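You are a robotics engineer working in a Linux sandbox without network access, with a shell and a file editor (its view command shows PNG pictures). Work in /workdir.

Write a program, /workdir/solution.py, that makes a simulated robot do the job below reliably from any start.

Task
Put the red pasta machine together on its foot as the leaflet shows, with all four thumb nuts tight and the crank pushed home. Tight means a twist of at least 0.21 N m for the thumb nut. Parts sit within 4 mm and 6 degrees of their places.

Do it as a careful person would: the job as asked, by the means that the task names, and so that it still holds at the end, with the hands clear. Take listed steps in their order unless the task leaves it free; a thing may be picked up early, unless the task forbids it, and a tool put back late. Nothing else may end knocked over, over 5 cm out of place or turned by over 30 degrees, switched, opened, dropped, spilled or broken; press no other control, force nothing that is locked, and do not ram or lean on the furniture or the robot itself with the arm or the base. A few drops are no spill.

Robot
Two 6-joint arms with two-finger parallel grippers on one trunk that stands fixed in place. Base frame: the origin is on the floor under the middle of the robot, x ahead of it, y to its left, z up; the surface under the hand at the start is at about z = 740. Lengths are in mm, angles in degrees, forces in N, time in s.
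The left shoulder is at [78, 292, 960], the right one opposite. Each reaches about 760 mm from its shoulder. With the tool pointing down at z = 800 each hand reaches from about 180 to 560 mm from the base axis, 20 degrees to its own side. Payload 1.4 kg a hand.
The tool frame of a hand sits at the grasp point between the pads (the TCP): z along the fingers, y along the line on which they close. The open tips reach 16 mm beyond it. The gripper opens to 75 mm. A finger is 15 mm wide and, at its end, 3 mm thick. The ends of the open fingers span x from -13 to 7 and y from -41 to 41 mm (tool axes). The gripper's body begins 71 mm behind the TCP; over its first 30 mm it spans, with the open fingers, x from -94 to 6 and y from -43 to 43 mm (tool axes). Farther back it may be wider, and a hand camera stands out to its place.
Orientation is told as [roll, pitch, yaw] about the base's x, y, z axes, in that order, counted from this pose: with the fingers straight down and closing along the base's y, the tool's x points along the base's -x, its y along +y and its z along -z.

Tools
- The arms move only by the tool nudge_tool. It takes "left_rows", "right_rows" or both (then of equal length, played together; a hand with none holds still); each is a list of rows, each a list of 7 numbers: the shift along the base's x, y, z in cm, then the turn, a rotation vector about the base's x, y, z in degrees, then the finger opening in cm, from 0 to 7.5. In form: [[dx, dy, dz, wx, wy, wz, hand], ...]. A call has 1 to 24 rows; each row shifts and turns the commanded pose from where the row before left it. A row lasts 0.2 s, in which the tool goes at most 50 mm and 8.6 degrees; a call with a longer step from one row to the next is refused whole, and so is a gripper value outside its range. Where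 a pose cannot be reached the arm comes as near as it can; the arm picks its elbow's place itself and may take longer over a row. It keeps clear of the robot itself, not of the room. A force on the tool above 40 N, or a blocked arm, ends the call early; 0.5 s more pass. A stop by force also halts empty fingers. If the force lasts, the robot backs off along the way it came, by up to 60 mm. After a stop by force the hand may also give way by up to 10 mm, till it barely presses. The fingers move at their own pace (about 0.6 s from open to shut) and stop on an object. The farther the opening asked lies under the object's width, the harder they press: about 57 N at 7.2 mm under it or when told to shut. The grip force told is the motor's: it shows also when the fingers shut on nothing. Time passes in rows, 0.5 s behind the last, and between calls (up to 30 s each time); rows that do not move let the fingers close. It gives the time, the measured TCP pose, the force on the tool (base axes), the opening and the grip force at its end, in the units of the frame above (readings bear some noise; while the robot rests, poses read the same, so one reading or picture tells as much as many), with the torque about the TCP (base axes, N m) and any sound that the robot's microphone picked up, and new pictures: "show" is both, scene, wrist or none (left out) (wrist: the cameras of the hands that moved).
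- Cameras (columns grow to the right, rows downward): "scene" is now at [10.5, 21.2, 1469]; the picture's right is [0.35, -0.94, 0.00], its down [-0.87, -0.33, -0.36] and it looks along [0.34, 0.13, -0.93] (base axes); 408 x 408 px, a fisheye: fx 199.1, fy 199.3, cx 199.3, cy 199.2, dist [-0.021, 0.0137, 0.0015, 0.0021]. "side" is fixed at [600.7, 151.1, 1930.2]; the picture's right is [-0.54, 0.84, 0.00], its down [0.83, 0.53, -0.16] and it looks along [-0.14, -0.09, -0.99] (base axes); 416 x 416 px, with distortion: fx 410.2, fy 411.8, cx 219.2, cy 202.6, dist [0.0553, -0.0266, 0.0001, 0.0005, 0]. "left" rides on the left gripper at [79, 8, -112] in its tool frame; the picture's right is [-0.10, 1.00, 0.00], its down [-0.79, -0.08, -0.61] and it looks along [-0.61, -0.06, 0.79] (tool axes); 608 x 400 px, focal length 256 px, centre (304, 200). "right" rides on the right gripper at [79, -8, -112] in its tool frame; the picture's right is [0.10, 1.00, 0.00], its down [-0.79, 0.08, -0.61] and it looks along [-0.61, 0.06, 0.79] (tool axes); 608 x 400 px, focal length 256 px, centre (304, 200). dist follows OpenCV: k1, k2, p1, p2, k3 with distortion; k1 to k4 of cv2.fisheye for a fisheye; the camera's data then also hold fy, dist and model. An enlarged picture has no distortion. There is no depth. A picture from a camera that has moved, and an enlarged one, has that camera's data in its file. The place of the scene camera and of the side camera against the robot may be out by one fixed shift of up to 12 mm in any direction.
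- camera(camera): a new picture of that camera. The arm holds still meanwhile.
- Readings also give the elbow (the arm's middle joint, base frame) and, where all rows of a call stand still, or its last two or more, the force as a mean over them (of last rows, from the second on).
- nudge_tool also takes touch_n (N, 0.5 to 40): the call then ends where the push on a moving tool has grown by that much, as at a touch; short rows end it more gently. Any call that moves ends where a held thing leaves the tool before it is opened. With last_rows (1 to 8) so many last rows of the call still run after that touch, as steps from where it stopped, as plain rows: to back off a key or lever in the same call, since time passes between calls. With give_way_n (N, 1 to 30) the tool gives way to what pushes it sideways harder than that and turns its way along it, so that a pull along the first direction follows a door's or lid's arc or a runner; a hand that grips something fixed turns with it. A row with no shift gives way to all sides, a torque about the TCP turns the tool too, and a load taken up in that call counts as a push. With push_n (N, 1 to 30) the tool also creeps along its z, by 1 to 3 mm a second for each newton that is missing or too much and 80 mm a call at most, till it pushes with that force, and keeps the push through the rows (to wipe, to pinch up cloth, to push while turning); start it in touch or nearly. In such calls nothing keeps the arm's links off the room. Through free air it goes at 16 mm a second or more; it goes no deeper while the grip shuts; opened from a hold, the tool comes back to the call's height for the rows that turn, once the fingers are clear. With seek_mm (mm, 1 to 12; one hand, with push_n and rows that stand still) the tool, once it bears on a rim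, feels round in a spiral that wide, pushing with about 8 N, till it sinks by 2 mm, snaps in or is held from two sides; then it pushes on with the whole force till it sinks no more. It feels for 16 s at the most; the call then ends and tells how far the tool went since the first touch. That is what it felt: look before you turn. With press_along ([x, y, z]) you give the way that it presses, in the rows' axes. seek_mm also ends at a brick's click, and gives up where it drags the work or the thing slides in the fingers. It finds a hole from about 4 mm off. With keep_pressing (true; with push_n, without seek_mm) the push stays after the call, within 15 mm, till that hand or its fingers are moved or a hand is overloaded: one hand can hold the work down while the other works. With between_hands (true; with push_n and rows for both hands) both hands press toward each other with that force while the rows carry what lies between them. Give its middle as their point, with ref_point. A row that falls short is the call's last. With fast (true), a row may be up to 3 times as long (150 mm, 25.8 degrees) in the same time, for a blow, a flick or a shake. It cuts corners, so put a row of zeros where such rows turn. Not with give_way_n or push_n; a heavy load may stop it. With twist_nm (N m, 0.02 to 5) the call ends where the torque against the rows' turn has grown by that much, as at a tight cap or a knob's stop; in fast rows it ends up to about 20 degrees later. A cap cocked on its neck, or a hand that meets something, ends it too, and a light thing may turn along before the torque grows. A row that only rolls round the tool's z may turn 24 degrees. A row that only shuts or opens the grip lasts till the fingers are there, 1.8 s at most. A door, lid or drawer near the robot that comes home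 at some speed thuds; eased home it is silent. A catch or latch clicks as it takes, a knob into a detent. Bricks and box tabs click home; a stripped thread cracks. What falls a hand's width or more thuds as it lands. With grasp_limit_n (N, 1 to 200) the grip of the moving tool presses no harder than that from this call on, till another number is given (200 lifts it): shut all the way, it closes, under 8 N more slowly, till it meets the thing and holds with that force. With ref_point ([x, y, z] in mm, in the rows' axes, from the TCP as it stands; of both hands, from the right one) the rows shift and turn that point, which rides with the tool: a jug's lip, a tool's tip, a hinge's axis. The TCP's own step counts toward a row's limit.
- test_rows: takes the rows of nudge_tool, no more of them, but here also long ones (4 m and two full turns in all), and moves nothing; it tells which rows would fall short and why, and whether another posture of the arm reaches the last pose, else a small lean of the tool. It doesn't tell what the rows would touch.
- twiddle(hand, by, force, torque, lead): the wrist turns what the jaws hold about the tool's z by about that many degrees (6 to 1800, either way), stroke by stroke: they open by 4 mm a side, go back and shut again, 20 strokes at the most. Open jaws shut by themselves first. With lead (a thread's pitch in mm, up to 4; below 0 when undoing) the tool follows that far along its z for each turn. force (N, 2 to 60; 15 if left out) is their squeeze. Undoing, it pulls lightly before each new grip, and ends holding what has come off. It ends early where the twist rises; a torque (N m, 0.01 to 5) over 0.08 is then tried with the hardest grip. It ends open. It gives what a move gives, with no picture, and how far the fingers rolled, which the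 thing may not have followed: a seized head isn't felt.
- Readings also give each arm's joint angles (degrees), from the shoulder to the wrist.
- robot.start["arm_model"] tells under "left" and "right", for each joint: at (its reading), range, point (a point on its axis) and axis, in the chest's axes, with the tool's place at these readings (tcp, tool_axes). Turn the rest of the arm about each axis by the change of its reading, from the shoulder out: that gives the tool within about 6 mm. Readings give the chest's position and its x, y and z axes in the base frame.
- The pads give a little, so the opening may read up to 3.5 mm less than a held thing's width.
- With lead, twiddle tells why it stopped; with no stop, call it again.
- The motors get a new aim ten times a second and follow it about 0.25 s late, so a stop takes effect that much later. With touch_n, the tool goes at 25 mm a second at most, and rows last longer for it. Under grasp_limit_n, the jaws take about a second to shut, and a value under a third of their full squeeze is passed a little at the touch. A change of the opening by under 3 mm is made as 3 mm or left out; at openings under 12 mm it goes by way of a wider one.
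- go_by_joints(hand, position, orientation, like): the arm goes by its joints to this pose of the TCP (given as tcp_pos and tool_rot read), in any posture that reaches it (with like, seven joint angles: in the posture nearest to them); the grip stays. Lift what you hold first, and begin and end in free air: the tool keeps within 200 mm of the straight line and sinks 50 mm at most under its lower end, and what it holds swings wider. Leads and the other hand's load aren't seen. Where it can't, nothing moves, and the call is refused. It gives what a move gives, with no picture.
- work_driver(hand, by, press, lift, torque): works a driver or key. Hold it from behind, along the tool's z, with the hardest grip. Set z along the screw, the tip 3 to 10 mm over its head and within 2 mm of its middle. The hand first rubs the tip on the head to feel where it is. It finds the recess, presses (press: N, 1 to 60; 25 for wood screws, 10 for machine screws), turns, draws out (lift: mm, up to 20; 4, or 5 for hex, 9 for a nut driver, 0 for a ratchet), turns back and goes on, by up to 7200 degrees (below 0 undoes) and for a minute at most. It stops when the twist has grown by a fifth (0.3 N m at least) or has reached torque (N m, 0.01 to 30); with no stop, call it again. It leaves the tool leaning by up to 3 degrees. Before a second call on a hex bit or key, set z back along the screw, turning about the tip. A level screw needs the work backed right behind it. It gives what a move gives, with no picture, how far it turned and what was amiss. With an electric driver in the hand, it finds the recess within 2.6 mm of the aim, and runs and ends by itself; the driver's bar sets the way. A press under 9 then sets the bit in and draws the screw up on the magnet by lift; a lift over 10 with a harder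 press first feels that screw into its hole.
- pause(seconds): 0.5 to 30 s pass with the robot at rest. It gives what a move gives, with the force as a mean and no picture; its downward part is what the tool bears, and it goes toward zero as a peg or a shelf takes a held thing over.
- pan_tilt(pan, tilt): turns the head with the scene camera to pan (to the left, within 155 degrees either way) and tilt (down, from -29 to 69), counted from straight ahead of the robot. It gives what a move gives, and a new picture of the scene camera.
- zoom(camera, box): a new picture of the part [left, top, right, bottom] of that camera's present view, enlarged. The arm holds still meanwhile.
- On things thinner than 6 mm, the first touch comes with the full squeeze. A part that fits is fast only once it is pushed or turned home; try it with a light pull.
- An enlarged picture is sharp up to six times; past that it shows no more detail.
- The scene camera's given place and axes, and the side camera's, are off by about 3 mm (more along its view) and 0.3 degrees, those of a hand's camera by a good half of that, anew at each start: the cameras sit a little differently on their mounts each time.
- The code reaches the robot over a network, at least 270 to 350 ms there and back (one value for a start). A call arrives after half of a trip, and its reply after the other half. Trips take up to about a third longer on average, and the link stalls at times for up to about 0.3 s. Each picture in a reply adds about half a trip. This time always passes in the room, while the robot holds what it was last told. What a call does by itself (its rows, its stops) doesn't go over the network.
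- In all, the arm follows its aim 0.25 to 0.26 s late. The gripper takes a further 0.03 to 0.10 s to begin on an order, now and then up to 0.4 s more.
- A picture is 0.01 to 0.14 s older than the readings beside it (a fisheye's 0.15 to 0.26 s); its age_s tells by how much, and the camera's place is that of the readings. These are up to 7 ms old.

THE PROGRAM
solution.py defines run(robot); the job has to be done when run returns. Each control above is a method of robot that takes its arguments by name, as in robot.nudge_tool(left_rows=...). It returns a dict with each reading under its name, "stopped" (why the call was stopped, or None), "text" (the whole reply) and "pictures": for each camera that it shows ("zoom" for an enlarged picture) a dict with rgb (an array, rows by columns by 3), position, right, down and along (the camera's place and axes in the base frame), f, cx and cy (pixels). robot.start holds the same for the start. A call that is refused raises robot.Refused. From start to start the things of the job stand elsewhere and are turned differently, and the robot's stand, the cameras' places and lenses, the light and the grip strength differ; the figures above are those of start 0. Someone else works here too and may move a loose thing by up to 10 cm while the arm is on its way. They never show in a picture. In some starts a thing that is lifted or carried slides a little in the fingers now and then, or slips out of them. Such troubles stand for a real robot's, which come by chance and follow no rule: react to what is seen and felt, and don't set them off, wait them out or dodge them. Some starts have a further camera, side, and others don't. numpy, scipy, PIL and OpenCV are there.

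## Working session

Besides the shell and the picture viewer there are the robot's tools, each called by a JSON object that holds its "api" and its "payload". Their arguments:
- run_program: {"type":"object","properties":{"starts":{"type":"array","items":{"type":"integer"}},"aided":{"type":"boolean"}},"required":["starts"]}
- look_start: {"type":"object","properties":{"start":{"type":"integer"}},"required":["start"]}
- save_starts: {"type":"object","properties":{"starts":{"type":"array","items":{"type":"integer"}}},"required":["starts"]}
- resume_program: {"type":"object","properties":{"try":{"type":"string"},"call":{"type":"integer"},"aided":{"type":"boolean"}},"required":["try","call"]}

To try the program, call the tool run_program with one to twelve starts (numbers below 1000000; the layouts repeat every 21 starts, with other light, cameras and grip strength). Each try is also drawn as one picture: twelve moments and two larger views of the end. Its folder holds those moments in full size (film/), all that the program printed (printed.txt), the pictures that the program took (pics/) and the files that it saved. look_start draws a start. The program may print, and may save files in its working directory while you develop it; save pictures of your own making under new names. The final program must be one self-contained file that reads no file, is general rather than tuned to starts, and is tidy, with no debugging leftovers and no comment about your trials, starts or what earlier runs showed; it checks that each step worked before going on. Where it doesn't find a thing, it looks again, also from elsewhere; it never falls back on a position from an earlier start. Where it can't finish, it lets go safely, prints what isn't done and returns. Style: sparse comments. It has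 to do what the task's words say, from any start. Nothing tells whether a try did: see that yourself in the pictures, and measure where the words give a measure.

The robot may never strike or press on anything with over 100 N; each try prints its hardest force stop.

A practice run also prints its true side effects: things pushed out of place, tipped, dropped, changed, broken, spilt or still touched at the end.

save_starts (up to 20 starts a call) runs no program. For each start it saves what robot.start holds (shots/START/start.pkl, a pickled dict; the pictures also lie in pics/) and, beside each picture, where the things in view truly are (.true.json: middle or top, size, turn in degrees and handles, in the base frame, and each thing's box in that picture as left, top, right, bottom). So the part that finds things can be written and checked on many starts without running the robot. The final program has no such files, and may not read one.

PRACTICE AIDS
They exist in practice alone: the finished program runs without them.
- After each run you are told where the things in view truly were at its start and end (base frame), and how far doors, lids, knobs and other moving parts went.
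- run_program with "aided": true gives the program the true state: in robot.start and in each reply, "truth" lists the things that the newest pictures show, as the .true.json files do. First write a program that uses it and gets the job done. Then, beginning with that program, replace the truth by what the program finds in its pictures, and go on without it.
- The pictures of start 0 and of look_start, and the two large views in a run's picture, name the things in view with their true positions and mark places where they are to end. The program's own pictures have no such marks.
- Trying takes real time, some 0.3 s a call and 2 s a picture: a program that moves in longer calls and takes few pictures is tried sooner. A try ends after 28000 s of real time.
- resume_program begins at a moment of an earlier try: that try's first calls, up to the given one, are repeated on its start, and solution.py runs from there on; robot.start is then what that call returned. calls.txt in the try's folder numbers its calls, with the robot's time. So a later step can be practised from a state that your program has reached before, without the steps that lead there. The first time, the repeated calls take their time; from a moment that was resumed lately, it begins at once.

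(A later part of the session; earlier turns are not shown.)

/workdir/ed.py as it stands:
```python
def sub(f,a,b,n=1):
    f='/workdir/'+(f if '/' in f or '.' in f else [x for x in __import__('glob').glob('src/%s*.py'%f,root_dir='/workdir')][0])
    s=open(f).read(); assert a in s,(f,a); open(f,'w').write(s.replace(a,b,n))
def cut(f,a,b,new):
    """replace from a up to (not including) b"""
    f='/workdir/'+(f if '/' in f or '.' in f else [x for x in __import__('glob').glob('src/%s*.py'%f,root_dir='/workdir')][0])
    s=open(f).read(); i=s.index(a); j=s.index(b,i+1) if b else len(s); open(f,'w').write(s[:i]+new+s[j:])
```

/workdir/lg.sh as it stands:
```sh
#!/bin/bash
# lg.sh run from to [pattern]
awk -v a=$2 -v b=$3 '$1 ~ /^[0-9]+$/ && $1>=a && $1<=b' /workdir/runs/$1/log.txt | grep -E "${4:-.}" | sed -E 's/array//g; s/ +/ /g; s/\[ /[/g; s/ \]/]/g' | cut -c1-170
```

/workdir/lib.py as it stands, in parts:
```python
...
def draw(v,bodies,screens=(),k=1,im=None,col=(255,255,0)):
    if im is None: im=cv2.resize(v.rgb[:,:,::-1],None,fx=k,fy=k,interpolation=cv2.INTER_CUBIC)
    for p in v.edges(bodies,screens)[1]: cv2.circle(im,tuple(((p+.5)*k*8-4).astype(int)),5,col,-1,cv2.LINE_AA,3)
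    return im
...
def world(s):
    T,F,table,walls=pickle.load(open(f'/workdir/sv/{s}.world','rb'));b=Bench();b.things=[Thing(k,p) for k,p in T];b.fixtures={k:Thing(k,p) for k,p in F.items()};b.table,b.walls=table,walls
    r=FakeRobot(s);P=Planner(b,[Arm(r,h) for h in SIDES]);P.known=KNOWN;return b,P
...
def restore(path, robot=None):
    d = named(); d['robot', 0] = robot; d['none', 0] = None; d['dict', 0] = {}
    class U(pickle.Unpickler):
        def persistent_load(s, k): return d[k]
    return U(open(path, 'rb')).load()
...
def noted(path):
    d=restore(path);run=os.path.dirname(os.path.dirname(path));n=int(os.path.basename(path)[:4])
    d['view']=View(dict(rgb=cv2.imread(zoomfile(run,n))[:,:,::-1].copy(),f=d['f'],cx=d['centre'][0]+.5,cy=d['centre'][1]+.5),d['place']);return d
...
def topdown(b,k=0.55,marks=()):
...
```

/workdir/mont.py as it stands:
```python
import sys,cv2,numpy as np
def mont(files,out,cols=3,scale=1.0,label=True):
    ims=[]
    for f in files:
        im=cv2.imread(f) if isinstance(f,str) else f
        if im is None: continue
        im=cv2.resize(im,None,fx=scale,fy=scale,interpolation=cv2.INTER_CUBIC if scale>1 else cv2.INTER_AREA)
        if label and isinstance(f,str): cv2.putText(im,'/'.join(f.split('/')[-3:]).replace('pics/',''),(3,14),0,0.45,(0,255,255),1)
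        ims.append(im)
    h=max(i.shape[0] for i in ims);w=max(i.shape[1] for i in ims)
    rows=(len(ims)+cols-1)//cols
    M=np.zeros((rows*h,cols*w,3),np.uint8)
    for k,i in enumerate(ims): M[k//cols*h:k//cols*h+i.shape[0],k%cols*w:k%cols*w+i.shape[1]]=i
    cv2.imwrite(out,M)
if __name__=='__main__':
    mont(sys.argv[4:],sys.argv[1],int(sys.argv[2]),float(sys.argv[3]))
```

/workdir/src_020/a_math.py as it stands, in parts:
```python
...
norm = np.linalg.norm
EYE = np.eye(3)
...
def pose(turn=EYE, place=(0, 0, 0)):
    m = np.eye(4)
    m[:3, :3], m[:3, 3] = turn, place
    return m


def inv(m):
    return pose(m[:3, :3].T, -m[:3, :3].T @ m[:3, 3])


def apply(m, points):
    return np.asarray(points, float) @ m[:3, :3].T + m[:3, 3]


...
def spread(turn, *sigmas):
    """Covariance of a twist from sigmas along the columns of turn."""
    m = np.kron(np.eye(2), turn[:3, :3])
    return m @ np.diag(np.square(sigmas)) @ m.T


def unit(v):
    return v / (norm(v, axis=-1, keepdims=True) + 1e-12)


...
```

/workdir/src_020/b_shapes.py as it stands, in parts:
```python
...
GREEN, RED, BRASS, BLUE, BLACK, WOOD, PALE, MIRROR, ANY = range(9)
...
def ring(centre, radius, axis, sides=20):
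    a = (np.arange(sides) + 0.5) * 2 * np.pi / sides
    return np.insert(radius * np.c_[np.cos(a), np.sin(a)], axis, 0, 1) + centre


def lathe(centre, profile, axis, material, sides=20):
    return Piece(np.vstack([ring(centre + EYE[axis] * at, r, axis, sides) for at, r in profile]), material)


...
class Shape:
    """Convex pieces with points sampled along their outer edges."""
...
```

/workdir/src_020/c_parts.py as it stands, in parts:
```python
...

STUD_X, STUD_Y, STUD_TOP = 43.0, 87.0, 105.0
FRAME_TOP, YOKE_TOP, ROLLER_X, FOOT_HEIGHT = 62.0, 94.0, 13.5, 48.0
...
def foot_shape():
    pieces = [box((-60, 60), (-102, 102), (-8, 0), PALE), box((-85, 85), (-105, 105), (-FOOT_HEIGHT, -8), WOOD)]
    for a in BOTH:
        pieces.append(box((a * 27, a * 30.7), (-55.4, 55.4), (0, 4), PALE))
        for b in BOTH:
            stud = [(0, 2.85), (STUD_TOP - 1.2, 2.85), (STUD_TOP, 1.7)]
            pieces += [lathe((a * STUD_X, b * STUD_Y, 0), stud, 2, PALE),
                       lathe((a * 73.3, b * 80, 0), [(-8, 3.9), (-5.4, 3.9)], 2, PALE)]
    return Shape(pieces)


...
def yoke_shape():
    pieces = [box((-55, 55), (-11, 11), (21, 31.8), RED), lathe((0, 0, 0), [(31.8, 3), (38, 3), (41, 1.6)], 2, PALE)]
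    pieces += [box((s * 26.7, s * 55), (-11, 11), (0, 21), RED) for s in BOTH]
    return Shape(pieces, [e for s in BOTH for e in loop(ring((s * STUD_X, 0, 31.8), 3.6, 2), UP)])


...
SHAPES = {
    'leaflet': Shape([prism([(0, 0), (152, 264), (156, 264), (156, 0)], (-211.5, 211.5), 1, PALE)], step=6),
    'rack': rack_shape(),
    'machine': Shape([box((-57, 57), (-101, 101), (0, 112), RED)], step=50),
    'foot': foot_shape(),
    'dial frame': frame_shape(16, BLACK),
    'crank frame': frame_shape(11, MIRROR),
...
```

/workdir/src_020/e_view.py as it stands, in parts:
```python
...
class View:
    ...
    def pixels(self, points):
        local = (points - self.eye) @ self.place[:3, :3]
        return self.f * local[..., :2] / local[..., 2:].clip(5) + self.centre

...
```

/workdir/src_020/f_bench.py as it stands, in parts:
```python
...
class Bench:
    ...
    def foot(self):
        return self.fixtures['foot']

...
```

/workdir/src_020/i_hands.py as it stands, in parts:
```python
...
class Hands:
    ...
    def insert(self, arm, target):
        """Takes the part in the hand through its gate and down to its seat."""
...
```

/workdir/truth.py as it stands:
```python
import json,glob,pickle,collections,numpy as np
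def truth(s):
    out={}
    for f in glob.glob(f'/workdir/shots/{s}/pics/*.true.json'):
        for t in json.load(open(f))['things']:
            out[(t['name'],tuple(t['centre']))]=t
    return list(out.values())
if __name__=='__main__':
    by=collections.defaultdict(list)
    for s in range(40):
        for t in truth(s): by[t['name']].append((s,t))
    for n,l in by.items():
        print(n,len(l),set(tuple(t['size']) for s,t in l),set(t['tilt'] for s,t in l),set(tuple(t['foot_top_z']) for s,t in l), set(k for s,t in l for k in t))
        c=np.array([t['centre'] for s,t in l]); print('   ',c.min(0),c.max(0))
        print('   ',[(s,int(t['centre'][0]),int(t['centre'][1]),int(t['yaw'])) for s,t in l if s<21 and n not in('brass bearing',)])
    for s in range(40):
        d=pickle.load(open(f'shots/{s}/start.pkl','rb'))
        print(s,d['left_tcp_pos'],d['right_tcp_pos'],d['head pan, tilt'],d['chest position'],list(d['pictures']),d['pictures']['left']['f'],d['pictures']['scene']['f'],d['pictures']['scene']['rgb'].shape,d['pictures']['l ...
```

```bash
cd /workdir && ./lg.sh 020_start0 290 335 | grep -v "pulse" | head -60; echo; ./lg.sh 020_start16 32 100 "==|TROUBLE|set down|spot|width|found|load" | head -50
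```

```text
 290 542 width 21.4 of 22
 292 545 load [0.43 0.01 0.11 0.16 -0.47 -0.51] q 0.84 n 1094
 292 545 goal [0. 0. 0. 0. 0. 0.] lean 20
 294 552 travel left 23 rows; miss [-0.02 0.06 -0. 0.49 -0.03 -0.12] [-2.02 0.66 -0.8] bias [-0.01 -0.39 -0.23 -0.07 0.09 -0.02]
 295 552 anchor [-0.41 0.34 -0.01 0.33 0.63 -0.04] q 0.82 n 2534
 295 552 load [-0.15 0.08 0.01 0.21 0.08 -0.12] q 0.88 n 623
 297 555 anchor [-0.07 -0.16 0.4 0.13 0.42 -0.02] q 0.77 n 2709
 297 555 load [0.8 -0.36 0.92 0.09 0.5 0.01] q 0.86 n 925
 297 555 aim [0.79 -0.2 8.31 -0.05 -0.23 -0.15] miss 0.6
 298 558 sink 0 at [-0.07 0.15 37.31 0.03 -0.06 -0.17] stop 39.0 [-2.2 0.8 -2.3]
 299 562 sink 0 at [-0.48 0.69 4.35 0.25 0.58 -0.11] stop 9.3 [1. 0. -2.]
 300 565 sink 0 at [0.95 0.22 -0.03 0.1 -0.11 -0.14] stop -2.5 [-2. 0.3 2.7]
 301 565 anchor [-0.05 0.15 0.11 0.09 0.52 -0.11] q 0.77 n 2935
 301 565 load [1. -0.28 0.27 -0.52 -0.12 0.05] q 0.85 n 735
 301 565 ended at [1.21 -0.33 0.12 -0.51 -0.7 0.03] aside -0.0
 304 569 anchor [-0.37 0.2 0.16 0.04 -0.06 0.15] q 0.75 n 2698
 305 569 glance [0.03 -1.2 0.16 0.21 0.1 0.36] q 0.74 n 2720
 305 569 fix [1.35 -0.21 0.71 -0.02 0.36 -0.21] q 0.83 n 1789
 305 569 CHECKPOINT 15
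 305 569 == yoke left from [300.01 252.69 760.43] to [519.24 10.38 850.] cost 3.1 final 1 rough 0 gap 9 lean 27 27 slant [0. 0. 0.] pinch [0. 0. 24.5] [-0. -1. -0.]
 306 571 reset moved [-0.01 0.13 -0.13 -0.02 -0.02 -0.03]
 307 577 travel left 21 rows; miss [0.15 0.12 0.06 -0.28 0.21 0.27] [0.14 0.01 -0.78] bias [-0.05 -0.4 -0.2 0.02 0.04 -0.09]
 308 577 spot [(([-5.67, 0.08, 1.67, 0.04, 0.56, -0.42]), 'agree 0.92 q 0.86 shown 1.00')]
 310 580 spot [(([-0.12, -0.8 , -0.04, -0.21, -0.21, -0.1]), 'agree 0.90 q 0.87 shown 1.00')]
 310 580 at 14 miss in tool [0.73 0.48 -2.81 -0.35 0.35 -0.15]
 311 582 at 0 miss in tool [-0.18 -0.41 -0.24 0.1 -0.02 -0.16]
 312 583 width 21.4 of 22
 314 586 load [-0.28 -0.77 0.13 -0.02 -0.39 -0.06] q 0.82 n 1110
 314 586 goal [0. 0. 0. 0. 0. 180.] lean 27
 316 595 travel left 34 rows; miss [-0.01 0.29 0.26 0.22 0.07 -0.01] [-1.48 1.37 -4.15] bias [-0.05 -0.29 -0.31 -0. 0.03 -0.12]
 317 595 anchor [1.83 0.56 0.74 0.15 0.49 0.38] q 0.77 n 2861
 317 595 load [0.19 0.35 0.01 -0.27 0.04 0.23] q 0.88 n 599
 319 598 anchor [0.2 -0.74 -1.44 -0.07 -0.33 0.19] q 0.70 n 2334
 319 598 load [0.83 -0.46 0.05 0.27 0.32 0.03] q 0.87 n 945
 319 598 aim [-0.15 0.98 2.46 0.65 1.02 -0.11] miss 1.3
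 320 600 aim [1.39 -0.44 3.7 0.32 0.75 0.11] miss 1.0
 321 603 sink 0 at [0.21 0.34 34.12 0.55 1.27 0.15] stop 39.0 [0.7 -0.6 -2.5]
 322 607 sink 0 at [-0.71 -0.6 5.97 -0.2 0.25 0.08] stop 6.1 [1.7 -1.7 -1.1]
 323 610 sink 0 at [0.78 -2. 1.95 -0.45 -0.16 0.06] stop -2.5 [0.6 -1.9 2.]
 324 610 anchor [-0.88 -0.77 -0.04 -0.02 -0.08 0.08] q 0.74 n 2620
 324 610 load [-0.36 -0.03 -0.31 0.08 -0.36 0.09] q 0.85 n 744
 324 610 ended at [0.76 -1.06 1.8 -0.32 -0.39 0.09] aside 0.0
 327 614 anchor [1.06 -0.46 -1.82 -0.37 -0.21 -0.03] q 0.62 n 2270
 328 614 glance [-0.24 2.27 -0.23 -0.2 -0.19 0.19] q 0.74 n 2686
 328 614 fix [-0.84 -1.58 3.39 -0.14 0.26 -0.14] q 0.87 n 915
 328 614 TROUBLE the yoke does not sit right
 328 614 CHECKPOINT 15
 328 614 == yoke left from [518.4 8.79 873.89] to [519.24 10.38 850.] cost 3.0 final 1 rough 0 gap 9 lean 27 27 slant [0. 0. 0.] pinch [0. 0. 24.5] [-0. -1. -0.]
 329 616 reset moved [-0.1 0.07 -0.06 -0.06 -0.01 -0.04]
 330 618 travel left 3 rows; miss [-0.12 0.21 -0.15 -0.01 -0.04 -0.32] [0.92 0.85 -1.06] bias [-0.05 -0.45 -0.2 0. 0.03 -0.04]
 331 618 anchor [0.32 0.07 -0.77 0.1 -0.05 0.07] q 0.66 n 2452
 332 618 glance [-0.04 -0.16 -0.21 0.13 -0.14 -0.03] q 0.73 n 2747
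 332 618 fix [-0.48 0.58 0.59 -0.4 0.01 -0.14] q 0.87 n 921
 334 622 anchor [-0.8 0.31 0.91 -0.08 -0.02 0.22] q 0.74 n 2794
 335 622 glance [1.08 0.49 -0.79 0.1 -0.01 0.01] q 0.73 n 2729
 335 622 fix [0.93 0. -1.71 0.44 -0.1 0.01] q 0.87 n 863
 335 622 at 14 miss in tool [-0.24 0.52 -1.77 0.22 0.02 -0.06]

 32 61 spot [(([6.81, 6.39, -4. , -0. , 0. , -1.5]), 'agree 0.00 q 0.00 shown 0.00')]
 32 61 TROUBLE the nut is gone
 42 68 found [] missing ['nut']
 42 68 found [] missing ['nut']
 52 94 found [] missing ['nut']
 52 94 found [('nut', ([427.93, 139.97, 753.54]), ([-0., 1., -0.]))] missing []
 57 94 == dial frame left from [664.96 43.38 770.95] to [385.2 428. 740.] cost 20.8 final 0 rough 1 gap 3 lean 45 45 slant [0. 0. 0.] pinch [0. 21.12 32.12] [1. 0. 0.]
 59 102 spot [(([0.61, -0.87, 3.89, 0.17, -0.22, -0.01]), 'agree 0.81 q 0.79 shown 0.86')]
 61 105 spot [(([0.07, -0.05, 0.59, 0.14, 0.15, -0.16]), 'agree 0.41 q 0.75 shown 0.59')]
 66 113 width 30.6 of 32
 68 116 load [0.86 -1.26 0.16 0.1 0.17 0.1] q 0.84 n 1683
 71 125 load [-0.05 -0.03 -0.08 -0.14 0.26 -0.03] q 0.85 n 1711
 72 129 set down at [7.12 1.57 2.62 0.61 -1.82 -0.04]
 74 132 == dial frame left from [386.14 426.24 771.] to [518.21 128.58 788.] cost 4.5 final 1 rough 0 gap 9 lean 18 18 slant [0. 0. 0.] pinch [-16. 0. 54.] [0. 1. 0.]
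 77 139 spot [(([-3.22, -1.55, 1.92, 0.66, 0.41, -0.4]), 'agree 0.92 q 0.87 shown 1.00')]
 79 142 spot [(([-0.1 , 0.74, -0.05, 0.02, 0.14, 0.06]), 'agree 0.91 q 0.87 shown 0.99')]
 81 145 width 21.8 of 22
 83 148 load [-0.52 0.43 0. -0.16 0.45 0.07] q 0.87 n 1462
 86 156 load [0.13 -0.14 -0.09 -0.11 0.01 -0.1] q 0.88 n 815
 88 158 load [-0.28 -0.1 0.3 0.11 0.01 0.06] q 0.88 n 1249
 94 176 load [-0.13 -0.16 0.13 0.06 -0.17 -0.07] q 0.87 n 735
 98 180 == crank frame right from [753.95 -101.82 770.95] to [299. -325. 740.] cost 23.1 final 0 rough 1 gap 9 lean 49 36 slant [-29. -0. 20.] pinch [-16. 0. 47.] [0. 1. 
```

```bash
cd /workdir && grep -nE "found \[\(" runs/020_start*/log.txt | sed -E 's/array//g; s/ +/ /g' | cut -c1-170; ls runs/020_start16/n | grep review | head -30 | tr '\n' ' '; ls runs/020_start0/n | grep review | tr '\n' ' '
```

```text
runs/020_start0/log.txt:18: 30 50 found [('nut', ([637.77, 72.86, 748.5 ]), ([ 0., -0., 1.]))] missing []
runs/020_start0/log.txt:33: 46 80 found [('nut', ([ 536.17, -236.97, 754.77]), ([-0., 1., -0.]))] missing []
runs/020_start16/log.txt:18: 30 49 found [('nut', ([619.41, -41.77, 748.5 ]), ([0., 0., 1.]))] missing []
runs/020_start16/log.txt:38: 52 94 found [('nut', ([427.93, 139.97, 753.54]), ([-0., 1., -0.]))] missing []
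runs/020_start16/log.txt:116: 137 256 found [('crank frame', ([311.73, 4.73, 770.91]), ([ 0. , -0.01, 1. ]))] missing []
runs/020_start18/log.txt:221: 196 440 found [('scraper', ([738.94, -4.3 , 747.49]), ([-0., -0., 1.]))] missing []
runs/020_start19/log.txt:94: 99 191 found [('crank frame', ([ 528.94, -397.15, 756.89]), ([0., 1., 0.]))] missing []
0030_review.jpg 0042_review.jpg 0052_review.jpg 0053_review.jpg 0054_review.jpg 0055_review.jpg 0056_review.jpg 0057_review.jpg 0137_review.jpg 0030_review.jpg 0042_review.jpg 0045_review.jpg 0046_review.jpg 0047_review.jpg 0048_review.jpg 0049_review.jpg 0050_review.jpg 
```

```bash
cd /workdir && python mont.py v/a.png 2 1.0 runs/020_start16/n/0052_review.jpg runs/020_start0/n/0046_review.jpg runs/020_start16/n/0054_review.jpg runs/020_start0/n/0048_review.jpg
```

```text
(no output)
```

View /workdir/v/a.png

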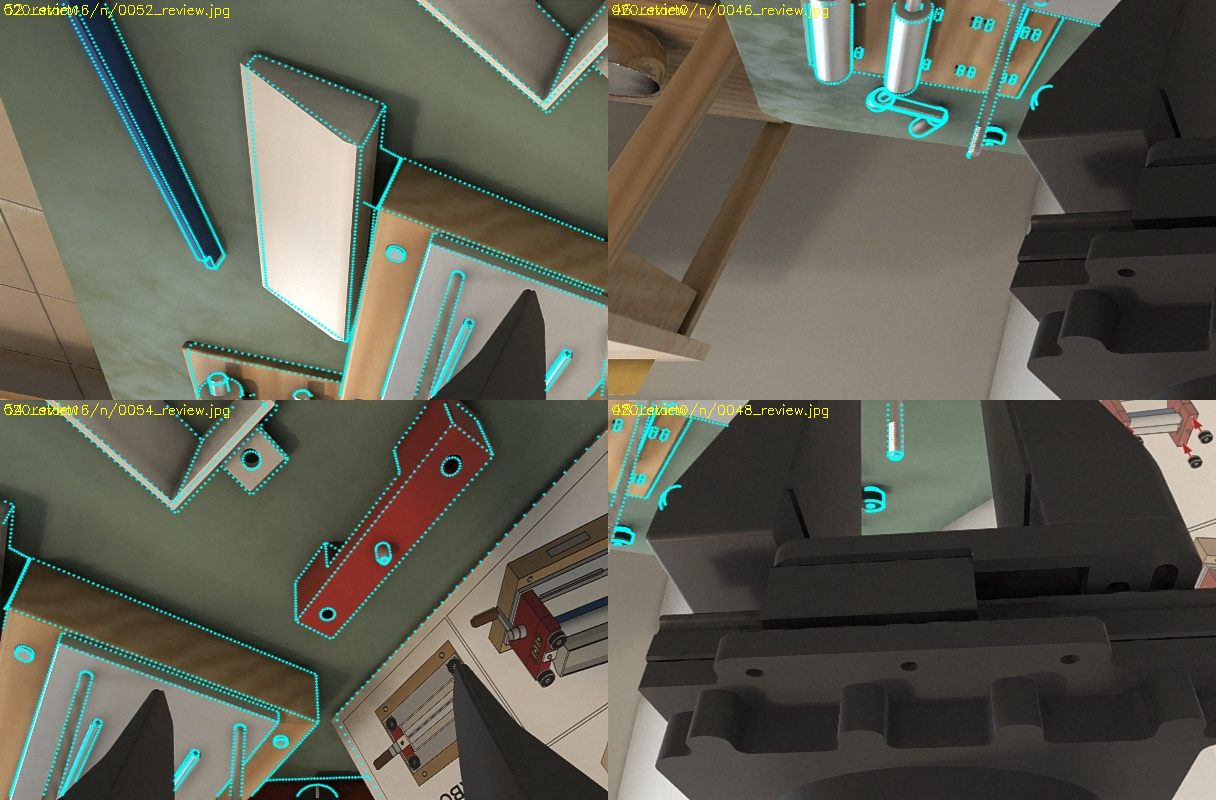

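```bash
cd /workdir && ./lg.sh 020_start18 154 330 | grep -v "pulse\|CHECK\|others" | head -70; python - <<'E'
import sys; sys.path.insert(0,'/workdir')
from truth import truth
print([t for t in truth(18) if 'scraper' in t['name']])
E
```

```text
 154 347 anchor [-0.48 0.62 0.02 0.02 0.25 0.36] q 0.76 n 3435
 154 347 crank [0.39 -0.79 -0.15 2.5 -1.16 -0.06] q 0.85 n 676
 154 347 crank [-0.17 -2.08 0.76 2.51 -1.15 -0.06] {'centre': [516.0, -130.0, 787.0], 'yaw': -90.0, 'tilt': 3}
 154 347 == scraper right from [509.21 -273.43 753.28] to [524.26 0.89 828.] cost 5.7 final 1 rough 0 gap 9 lean 31 36 slant [0. 0. 0.] pinch [0. 0. 10.] [1. 0. 0.]
 156 356 travel right 23 rows; miss [0.11 -0.02 -0.3 0.26 -0.03 -0.11] [0.94 0.93 1.26] bias [-0.01 -0.33 -0.06 -0.22 0.01 0.07]
 157 356 spot [(([6.38, 0.73, -0.89, 0.4 , 1.69, -0.39]), 'agree 0.90 q 0.82 shown 0.81')]
 159 359 spot [(([-8.41, -3.23, -0.37, -0.95, -0.62, 0.06]), 'agree 0.78 q 0.88 shown 0.84')]
 160 361 at 14 miss in tool [1.37 0.79 1.53 -0.84 2.29 0.15]
 162 365 at 0 miss in tool [0.78 0.14 -0.63 0.37 0.08 -0.17]
 163 366 width 3.2 of 4
 165 368 load [2.35 1.01 2.31 0.15 -1.94 -0.06] q 0.88 n 901
 165 368 goal [0. 0. 0. 0. 0. 180.] lean 34
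 167 376 travel right 25 rows; miss [0.13 -0.06 -0.05 0.03 -0.32 -0.01] [-0.97 1.97 0.9] bias [-0.02 -0.21 -0.26 -0.08 0.12 0.08]
 168 376 anchor [0.79 -0.98 2.63 -0.02 -0.33 -0.38] q 0.72 n 3097
 169 376 glance [3.87 -0.04 -4.26 0.64 -0.52 0.62] q 0.77 n 4741
 169 376 load [-0.26 -2.92 1.96 -0.6 0.63 -0.12] q 0.85 n 831
 171 380 anchor [-0.1 1.28 -0. -0.06 0.21 -0.05] q 0.75 n 3888
 172 380 glance [-0.99 -0.07 0.54 0.09 0.15 0.04] q 0.76 n 4671
 172 380 load [-0.3 0.98 -0.38 0.45 -0.23 0.14] q 0.86 n 1166
 172 380 aim [0. -0.16 3.84 0.43 -0.31 0.13] miss 0.9
 173 388 led in to [-0.92 2.11 -2.68 0.14 0.15 -0.15]
 174 391 sink 0 at [-1.44 -2.09 6.02 -0.58 0.42 -0.38] stop 8.0 [-1.8 -0.5 -1.]
 175 394 sink 0 at [-1.57 1.78 1.39 0.19 0.3 -0.11] stop -2.5 [-1.8 0.2 2.6]
 176 394 anchor [-1.19 0.41 0.02 -0.11 0.13 -0.11] q 0.77 n 4106
 177 394 glance [-0.4 -0.01 0.65 0.04 0.24 -0.19] q 0.74 n 5449
 177 394 load [0.18 -0.08 0.39 0.15 -0.66 0.24] q 0.87 n 948
 177 394 ended at [0.53 1.02 1.43 0.44 -0.58 0.22] aside -0.0
 180 400 anchor [0.82 0.82 -1.15 0.25 0.07 0.21] q 0.67 n 3784
 181 400 glance [0.62 0.15 -0.69 0.03 0.06 -0.02] q 0.75 n 5736
 181 400 fix [0.32 0.71 1.46 -0.41 -0.24 -0.32] q 0.85 n 1927
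 181 400 == drag scraper right [747.66 9.89 747.49] [-15 0 0] cost 97.7
 182 420 reset moved [0.03 -0.06 0.99 0.22 0.01 0.06]
 183 425 travel right 15 rows; miss [0.08 0.88 -0.83 0.74 0.36 0.28] [-1.31 -0.4 -7.6] bias [-0.04 -0.23 -0.03 -0.2 0.04 0.04]
 184 425 spot [(([-11.26, -14.56, 0.22, -2.43, 3.76, -4.26]), 'agree 0.74 q 0.51 shown 0.53')]
 184 425 TROUBLE the scraper is gone
 185 432 travel right 21 rows; miss [0.49 -0.21 0.2 -0.29 0.07 0.33] [0.58 1.61 -0.12] bias [-0.17 -0.17 -0.08 -0.13 0.02 -0.04]
 186 435 travel left 10 rows; miss [0.17 -0.6 0.17 0.1 -0.4 0.09] [-2.66 -2.59 1.81] bias [-0.01 -0.27 -0.27 -0.1 -0.07 0.05]
 187 439 travel right 10 rows; miss [-0.19 -0.03 0.31 -0.18 -0.33 -0.13] [0.22 -0.4 -1.56] bias [-0.12 -0.17 -0.16 -0.08 0.1 -0.01]
 196 440 found [('scraper', ([738.94, -4.3 , 747.49]), ([-0., -0., 1.]))] missing []
 196 440 == drag scraper right [738.94 -4.3 747.49] [-15 0 0] cost 77.1
 197 466 travel right 20 rows; miss [-0.2 0.4 0.54 -0.38 0.09 -0.03] [-1.34 -3.31 -7.66] bias [-0.07 -0.27 -0.3 0.01 0.08 0.]
 198 466 spot [(([3.4 , -27.32, 0.7 , -19.94, 85.91, -0.96]), 'agree 0.98 q 0.90 shown 0.64')]
 198 466 TROUBLE the scraper is not as it seemed
 198 466 TROUBLE Traceback (most recent call last):
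 198 466 TROUBLE Traceback (most recent call last):
 198 466 TROUBLE Traceback (most recent call last):
 198 466 TROUBLE Traceback (most recent call last):
 198 466 TROUBLE Traceback (most recent call last):
 198 466 Traceback (most recent call last):
[{'name': 'scraper', 'centre': [736.0, 0.0, 747.0], 'size': [166.0, 4.0, 15.0], 'yaw': -76.0, 'tilt': 0, 'foot_top_z': [740.0, 755.0], 'box': [247, 260, 283, 275]}, {'name': 'scraper', 'centre': [513.0, -274.0, 754.0], 'size': [166.0, 4.0, 15.0], 'yaw': -165.0, 'tilt': 5, 'foot_top_z': [740.0, 768.0], 'box': [49, 195, 129, 247]}]
```

```bash
cd /workdir && export OMP_NUM_THREADS=1 && python - <<'E'
from lib import *
ims=[]
for s in range(21):
    b,P=world(s); im=topdown(b,0.3); cv2.putText(im,str(s),(5,20),0,0.7,(255,255,255),2); ims.append(im)
mont(ims,'v/a.png',4,1.0)
E
```

```text
(no output)
```

View /workdir/v/a.png

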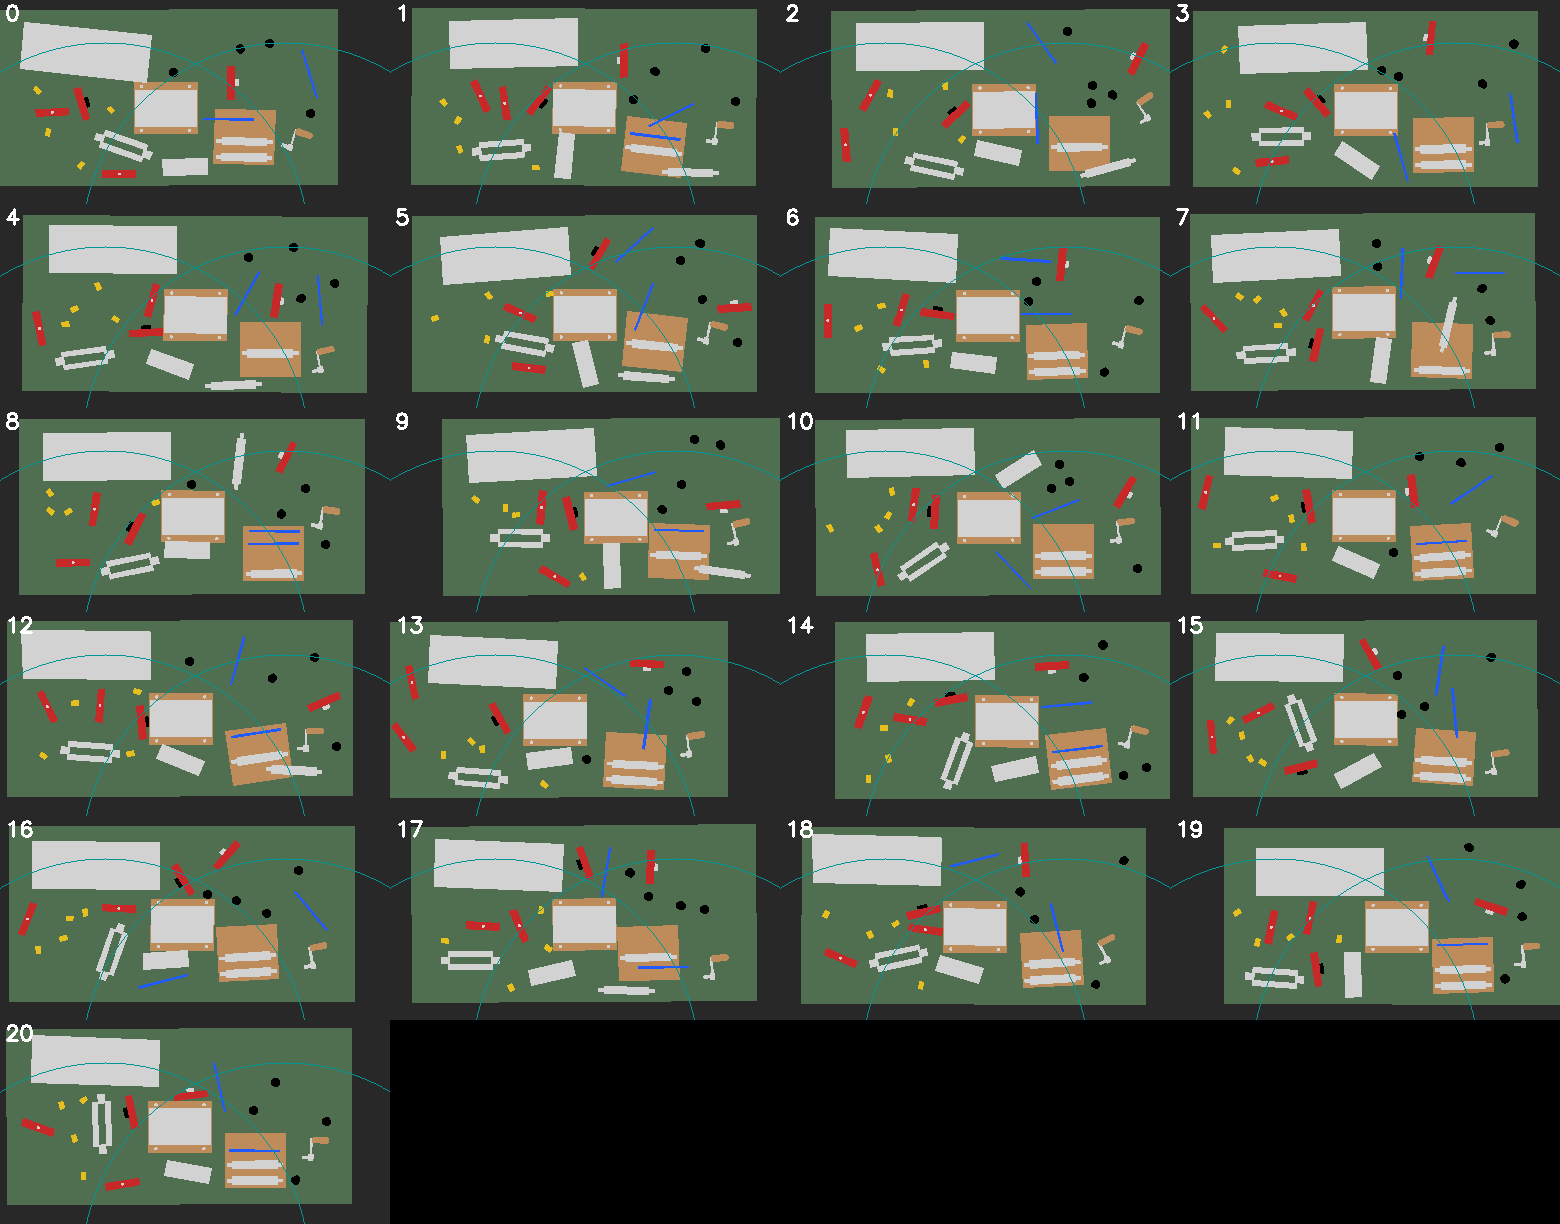

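```bash
cd /workdir && for s in 0 19; do echo "--- $s"; grep -E "== nut|dipped|nut at|first stroke|TROUBLE|== screw| aim " runs/020_start$s/log.txt | awk '/== nut/{f=1} f' | sed -E 's/array//g; s/ +/ /g; s/\[ /[/g' | cut -c1-120 | head -75; done
```

```text
--- 0
 352 650 == nut right from [502.46 -385.78 748.49] to [562.24 10.35 882. ] cost 10.7 final 1 rough 0 gap 9 lean 36 36 sl
 357 666 TROUBLE the nut is gone
--- 19
 247 512 == nut right from [543.42 -523.03 748.49] to [551.87 -19.82 882. ] cost 9.9 final 1 rough 0 gap 9 lean 36 36 sl
 260 538 aim [-0.26 -0.94 4.19 1.21 0.43 0.54] miss 1.7
 261 540 aim [0.96 1.81 5.2 1.12 -0.88 3.33] miss 2.1
 262 542 aim [0.75 0.56 4.61 1.3 0.17 0.67] miss 0.8
 263 542 aim [-0.28 -0.88 4.49 1.52 0.45 0.7 ] miss 1.7
 264 544 aim [1.66 0.33 5.53 1.32 -0.92 3.39] miss 1.5
 265 545 aim [0.68 0.18 5.12 1.47 -0.07 1.46] miss 0.6
 266 545 aim [-0.13 -0.58 4.75 1.38 0.06 1.25] miss 1.3
 267 548 dipped to [-1.6 -0.75 9.02 1.12 0.6 -0.06] [-2.1 -0.3 0.7]
 268 549 dipped to [-1.33 -0.25 9.03 1.14 0.55 -0.06] [1.1 -0.2 2.2]
 269 549 nut at [-2.14 -1.55 9.76 1.21 0.57 0.1 ]
 271 551 aim [-4.49 -2.69 4.81 1.21 0.48 -0.1 ] miss 7.2
 272 554 aim [4.02 1.34 6.96 1.86 -2.05 1.54] miss 4.7
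 273 555 aim [1.25 0.85 5.46 1.75 -1.21 1.11] miss 1.5
 275 557 aim [-0.24 -0.91 5. 2.05 -0.3 -0.73] miss 1.7
 276 559 aim [1.09 1.32 5.8 1.89 -1.57 1.81] miss 1.8
 277 560 aim [0.73 0.11 5.21 1.96 -0.62 -0.6 ] miss 0.7
 278 560 aim [-0.2 -0.91 5.08 1.95 -0.37 -0.6 ] miss 1.7
 279 563 aim [1.76 0.31 6.04 1.85 -1.63 1.84] miss 1.8
 280 564 aim [0.14 0.85 5.67 2.3 -0.5 -0.23] miss 1.4
 281 566 dipped to [0.38 1.07 9.01 1.94 0.2 0.04] [-5.2 -2. -2.3]
 282 568 dipped to [1.76 0.15 9.32 1.97 0.11 -0.11] [0.7 -0.3 3. ]
 283 568 nut at [0.14 0.54 9.27 2.11 0.39 0.6 ]
 285 570 aim [2.5 1.24 8.8 2.44 -0.59 0.76] miss 2.6
 286 572 aim [1.82 1.38 7.5 2.18 -0.59 1.17] miss 2.2
 287 574 aim [1.29 1.61 6.96 1.84 -0.83 1.68] miss 2.0
 289 575 aim [0.76 -1.45 6.24 1.95 0.35 -0.95] miss 2.1
 290 577 aim [2.58 0.43 7.32 2.09 -0.7 1.27] miss 2.5
 291 579 aim [-2.05 -1.43 5.99 1.37 -0.4 3.5 ] miss 3.9
 293 581 aim [-3.07 -1.11 6.16 1.61 -0.32 3.35] miss 4.9
 294 583 aim [1.11 0.23 7.49 1.56 -1.6 4.12] miss 0.9
 295 584 dipped to [-2.08 0. 9.58 1.24 -0.69 0.12] [2. 0.6 1.8]
 296 586 dipped to [-1.75 -0.41 9.27 1.24 -0.66 0.05] [0.9 -0.3 1.5]
 297 586 nut at [-2.49 -1.13 9.62 0.9 -0.74 0.44]
 299 588 aim [-4.14 -3.64 3.06 1.11 -0.85 0.52] miss 7.2
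 300 590 aim [1.61 0.77 3.99 2.34 -1.47 -1.13] miss 2.1
 301 592 aim [0.51 0.28 3.37 2.38 -0.32 -3.8 ] miss 1.0
 302 592 aim [-0.24 -1.1 2.96 2.49 0.04 -3.67] miss 1.8
 303 594 aim [1.48 0.09 3.62 2.26 -1.19 -1.47] miss 1.7
 304 596 aim [0.41 0.32 3.33 2.5 -0.29 -3.28] miss 1.0
 305 596 aim [-0.28 -0.93 3.12 2.62 -0.09 -3.26] miss 1.7
 306 598 aim [1.85 0.65 4. 2.55 -1.38 -0.91] miss 2.3
 307 600 aim [0.01 0.81 3.56 2.91 0.14 -3.94] miss 1.6
 309 603 dipped to [0.79 0.88 12.31 2.81 -0.01 -0.02] [-2.4 -1.4 -1.5]
 310 605 dipped to [0.79 -0.45 6.05 2.37 0.4 0.05] [-1.2 -1.6 1.9]
 311 605 nut at [-0.68 -0.64 6.48 1.16 0.1 0.81]
 311 605 first stroke 72
 314 612 == screw right lean 45 range 108
 385 838 == nut right from [336.71 -466.42 748.49] to [465.87 -19.53 882. ] cost 4.9 final 1 rough 0 gap 9 lean 27 27 sl
 403 872 aim [-2.31 -2.5 2.61 0.23 -0.29 0.91] miss 4.6
 404 874 aim [1.61 0.56 2.97 1.17 -2.08 4.52] miss 2.0
 405 876 aim [1.5 0.64 4.18 1.13 -1.73 3.29] miss 1.6
 407 877 aim [-0.77 -2. 4.63 0.93 -0.83 2.71] miss 3.2
 408 879 aim [2.25 1.03 5.33 1.77 -2.18 5.31] miss 2.6
 409 881 aim [0.17 0.34 4.53 1.51 -1.17 3.54] miss 0.7
 410 881 aim [-0.8 -1.06 4.8 1.43 -1.21 3.92] miss 2.3
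 411 883 aim [2.07 0.99 5.61 1.88 -2.31 5.56] miss 2.4
 412 885 aim [-0.36 -0.21 4.26 1.57 -1.24 3.93] miss 1.3
 413 886 dipped to [-1.87 -1.19 9.58 1.31 -0.46 0.05] [3.4 1. 4.5]
 414 888 dipped to [-2.36 -0.42 9.59 1.34 -0.52 0.14] [4.6 2. 4.6]
 415 888 nut at [-2.62 -2.27 9.56 0.75 -0.36 -0.53]
 418 892 aim [-8.18 -5.7 11.38 1.78 -1. -0.16] miss 13.9
 419 894 aim [2.03 0.33 4.12 2.75 -2.39 -0.31] miss 2.5
 420 896 aim [0.35 0.2 4.04 2.53 -1.52 -2.04] miss 1.0
 421 896 aim [-0.93 -0.57 3.81 1.82 -1.18 -1.48] miss 2.0
 422 898 aim [1.97 0.62 3.98 2.15 -2.13 -0.16] miss 2.3
 423 899 aim [0.09 0.07 3.79 1.92 -1.14 -1.99] miss 0.8
 424 899 aim [-1.26 -0.8 3.87 1.85 -1.18 -1.57] miss 2.5
 425 902 aim [2.15 1.14 4.37 2.4 -2.47 0.49] miss 2.8
 426 903 aim [-0.13 -0.07 4.08 1.92 -1.32 -1.82] miss 1.0
 427 905 dipped to [-0.58 -0.46 9.57 1.66 -0.75 -0.03] [0.4 0. 0.1]
 428 906 dipped to [-0.58 -0.27 9.35 1.66 -0.74 -0.01] [0.2 0.4 1.7]
 429 906 nut at [-1.6 -1.54 9.55 1.38 -0.52 0.04]
 432 910 aim [-1.81 0.12 3.56 1.84 -1.24 0.7 ] miss 2.8
 433 912 aim [1.49 1.27 3.72 2.08 -2.41 2.29] miss 2.3
```

```bash
cd /workdir && python mont.py v/a.png 3 0.85 runs/020_start19/n/0266_anchor.jpg runs/020_start19/n/0269_load.jpg runs/020_start19/n/0311_load.jpg runs/020_start19/n/0410_anchor.jpg runs/020_start19/n/0415_load.jpg runs/020_start19/n/0429_load.jpg
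```

```text
(no output)
```

View /workdir/v/a.png

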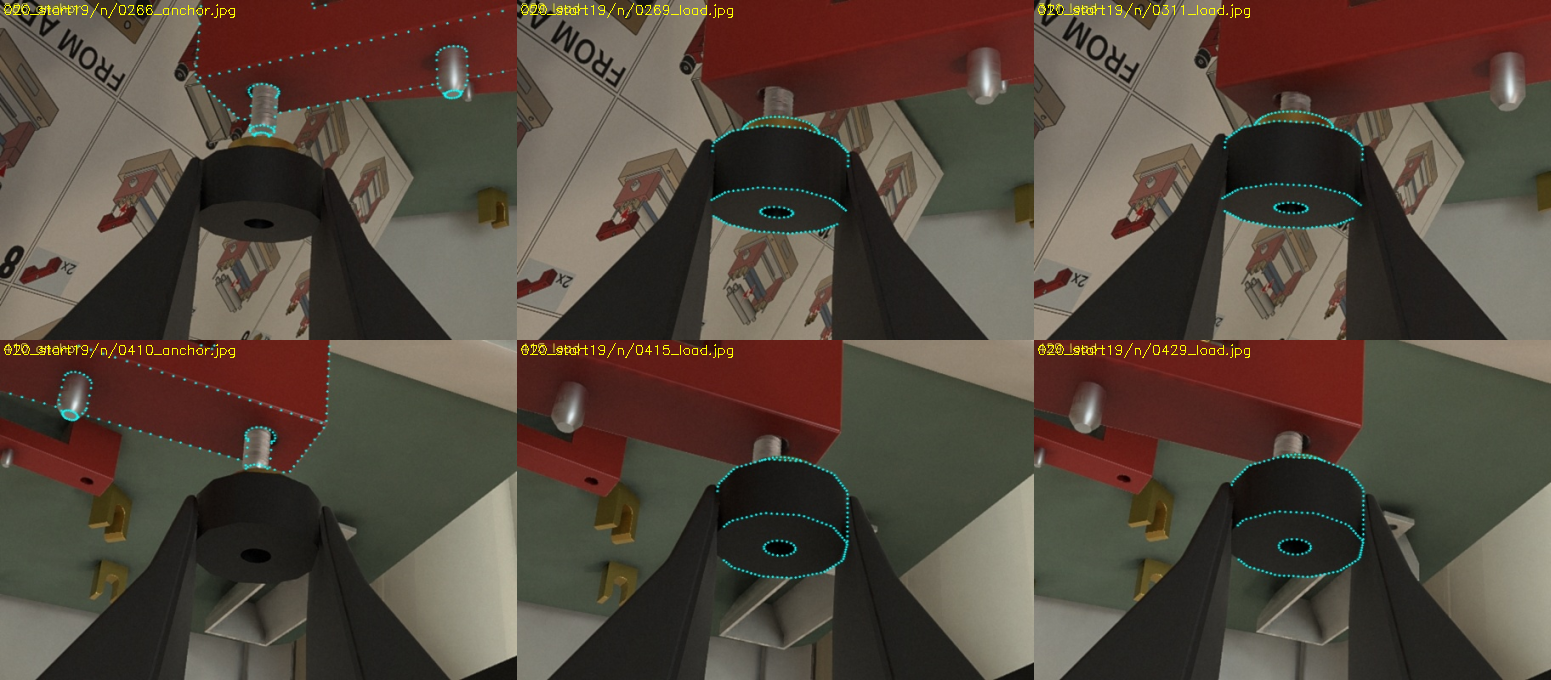

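```bash
cd /workdir && export OMP_NUM_THREADS=1 && python - <<'E'
from ed import *
sub('c_','STUD_X, STUD_Y, STUD_TOP = 43.0, 87.0, 105.0','STUD_X, STUD_Y, STUD_TOP = 43.0, 87.0, 103.5\nSTUD = [(0, 3), (STUD_TOP - 2, 3), (STUD_TOP, 2)]')
sub('c_',"""            stud = [(0, 2.85), (STUD_TOP - 1.2, 2.85), (STUD_TOP, 1.7)]
            pieces += [lathe((a * STUD_X, b * STUD_Y, 0), stud, 2, PALE),""","""            pieces += [lathe((a * STUD_X, b * STUD_Y, 0), STUD, 2, PALE),""")
sub('c_',"ring((s * STUD_X, 0, 31.8), 3.6, 2)","ring((s * STUD_X, 0, 31.8), 4, 2)")
sub('c_',"    'dial frame': frame_shape","    'stud': Shape([lathe((0, 0, -YOKE_TOP), [(YOKE_TOP - 4, 3)] + STUD[1:], 2, PALE)], step=0.6),\n    'dial frame': frame_shape")
E
cat > t.py <<'E'
from lib import *
import sys
run='runs/020_start19'
job=restore(f'{run}/ck_0385.pk'); b=job.bench
ims=[]
for lo,hi,slot in ((255,312,(43,87)),(398,460,(-43,87))):
    seat=b.foot.place@pose(EYE,(*slot,94))
    for f in sorted(glob.glob(f'{run}/n/*_anchor.pk')):
        n=int(os.path.basename(f)[:4])
        if not lo<=n<=hi: continue
        d=noted(f); v=d['view']; v.place=inv(d['motion'])@v.place
        bodies=d['bodies']; screens=d['screens']
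        fit=v.fit(bodies,spread(EYE,1,1,1,.3,.3,.3),screens,reaches=(7,5,4)); v.place=inv(fit.motion)@v.place
        st=(SHAPES['stud'],seat)
        g=v.fit([st],spread(EYE,.8,.8,.12,.01,.01,.01),screens+bodies[1:],reaches=(12,8,5,4))
        nut=[p for s,p in screens if s is SHAPES['nut'] and norm(p[:3,3]-seat[:3,3])<40]
        print(n,'nut h %.1f'%(nut[0][2,3]-seat[2,3] if nut else -1),'f',round(v.f),'re',fit.twist[:3],'stud',g.twist[:3],'q %.2f n %d'%(g.quality,g.count),'ray',unit(seat[:3,3]-v.eye))
        if len(ims)<24:
            im=draw(v,[(st[0],g.motion@seat)],screens+bodies[1:],3); c=(v.pixels(apply(seat,(0,0,6)))*3).astype(int); ims.append(im[max(c[1]-110,0):c[1]+110,max(c[0]-110,0):c[0]+110])
mont(ims,'v/a.png',7)
E
python t.py
```

```text
258 nut h 28.3 f 256 re [-0.08 -0.03  0.09] stud [0.18 0.17 0.01] q 0.77 n 45 ray [ 0.41  0.72 -0.55]
260 nut h 15.4 f 791 re [ 0.08 -0.24  0.35] stud [-0.3   0.02  0.02] q 0.82 n 147 ray [ 0.41  0.78 -0.48]
263 nut h 15.5 f 784 re [-0.04 -0.03  0.18] stud [-0.29  0.03  0.02] q 0.84 n 146 ray [ 0.41  0.78 -0.48]
266 nut h 16.2 f 779 re [0.01 0.03 0.19] stud [-0.29 -0.12  0.  ] q 0.87 n 145 ray [ 0.4   0.78 -0.48]
269 nut h 9.1 f 854 re [ 0.1  -0.03  0.13] stud [-0.42 -0.05  0.  ] q 0.90 n 55 ray [ 0.41  0.79 -0.45]
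271 nut h 16.2 f 801 re [0.11 0.02 0.09] stud [-0.4  -0.22 -0.  ] q 0.81 n 135 ray [ 0.41  0.78 -0.47]
275 nut h 16.2 f 777 re [0.05 0.12 0.15] stud [-0.29 -0.09  0.01] q 0.85 n 145 ray [ 0.41  0.79 -0.47]
278 nut h 16.1 f 776 re [0.04 0.06 0.12] stud [-0.29 -0.12  0.  ] q 0.84 n 145 ray [ 0.41  0.78 -0.47]
283 nut h 9.0 f 841 re [-0.05  0.01  0.04] stud [-0.46  0.01  0.  ] q 0.89 n 62 ray [ 0.4   0.8  -0.44]
285 nut h 20.1 f 734 re [0.03 0.06 0.04] stud [-0.3  -0.07  0.01] q 0.83 n 139 ray [ 0.39  0.78 -0.49]
289 nut h 17.2 f 774 re [ 0.08  0.17 -0.04] stud [-0.26 -0.01  0.02] q 0.82 n 143 ray [ 0.41  0.77 -0.48]
293 nut h 17.1 f 785 re [0.08 0.11 0.02] stud [-0.21 -0.1   0.01] q 0.82 n 144 ray [ 0.38  0.8  -0.47]
297 nut h 9.3 f 855 re [-0.05 -0.04  0.19] stud [-0.41 -0.07  0.  ] q 0.90 n 58 ray [ 0.37  0.82 -0.45]
299 nut h 14.6 f 815 re [ 0.15 -0.06  0.08] stud [-0.55 -0.54 -0.02] q 0.76 n 119 ray [ 0.38  0.8  -0.46]
302 nut h 14.0 f 794 re [0.1  0.05 0.08] stud [-0.34 -0.06 -0.  ] q 0.80 n 133 ray [ 0.41  0.79 -0.45]
305 nut h 14.2 f 793 re [ 0.    0.26 -0.08] stud [-0.4  -0.31 -0.01] q 0.78 n 149 ray [ 0.4   0.79 -0.45]
311 nut h 6.0 f 863 re [ 0.13 -0.09  0.12] stud [-0.4   0.07  0.  ] q 0.90 n 27 ray [ 0.41  0.81 -0.42]
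401 nut h 29.9 f 256 re [ 0.12  0.01 -0.06] stud [0.28 0.3  0.01] q 0.87 n 43 ray [-0.21  0.71 -0.68]
403 nut h 13.5 f 811 re [-0.5  -0.23  0.27] stud [0.68 0.2  0.01] q 0.81 n 72 ray [-0.21  0.77 -0.6 ]
407 nut h 15.2 f 799 re [-0.16 -0.06  0.04] stud [ 0.71 -0.13  0.  ] q 0.82 n 104 ray [-0.24  0.76 -0.61]
410 nut h 15.3 f 791 re [-0.16 -0.18  0.17] stud [0.41 0.89 0.04] q 0.88 n 89 ray [-0.25  0.76 -0.6 ]
415 nut h 9.5 f 830 re [-0.05  0.03 -0.04] stud [ 0.76 -0.   -0.  ] q 0.84 n 50 ray [-0.24  0.77 -0.59]
418 nut h 22.6 f 744 re [-0.23 -0.17  0.21] stud [0.44 0.52 0.02] q 0.88 n 128 ray [-0.19  0.76 -0.62]
421 nut h 15.1 f 791 re [-0.43 -0.23  0.23] stud [0.52 0.75 0.03] q 0.87 n 96 ray [-0.22  0.77 -0.6 ]
424 nut h 14.5 f 794 re [-0.38 -0.21  0.21] stud [0.5  0.78 0.04] q 0.88 n 82 ray [-0.22  0.77 -0.6 ]
429 nut h 9.3 f 841 re [-0.17 -0.02  0.02] stud [ 0.73  0.02 -0.  ] q 0.89 n 41 ray [-0.22  0.79 -0.58]
432 nut h 15.0 f 790 re [-0.47 -0.09  0.09] stud [ 0.72 -0.12  0.  ] q 0.78 n 110 ray [-0.21  0.77 -0.6 ]
435 nut h 14.2 f 813 re [-0.29 -0.1   0.1 ] stud [ 0.78 -0.13 -0.  ] q 0.89 n 68 ray [-0.21  0.77 -0.6 ]
438 nut h 14.7 f 801 re [-0.2  -0.08  0.1 ] stud [0.71 0.17 0.01] q 0.86 n 86 ray [-0.21  0.77 -0.6 ]
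443 nut h 9.1 f 852 re [-0.1   0.08 -0.06] stud [ 0.73  0.08 -0.  ] q 0.89 n 28 ray [-0.22  0.78 -0.58]
445 nut h 17.2 f 779 re [-0.62 -0.24  0.32] stud [0.52 0.66 0.03] q 0.82 n 127 ray [-0.22  0.77 -0.6 ]
448 nut h 9.0 f 860 re [-0.02  0.01 -0.02] stud [ 0.73  0.11 -0.  ] q 0.89 n 26 ray [-0.22  0.78 -0.58]
450 nut h 18.2 f 779 re [-0.17 -0.08  0.1 ] stud [0.47 0.67 0.04] q 0.82 n 136 ray [-0.21  0.77 -0.6 ]
453 nut h 18.1 f 770 re [-0.31 -0.13  0.16] stud [0.49 0.63 0.03] q 0.88 n 135 ray [-0.19  0.78 -0.6 ]
456 nut h 18.4 f 768 re [-0.28 -0.14  0.16] stud [0.5  0.58 0.03] q 0.88 n 136 ray [-0.19  0.77 -0.6 ]
```

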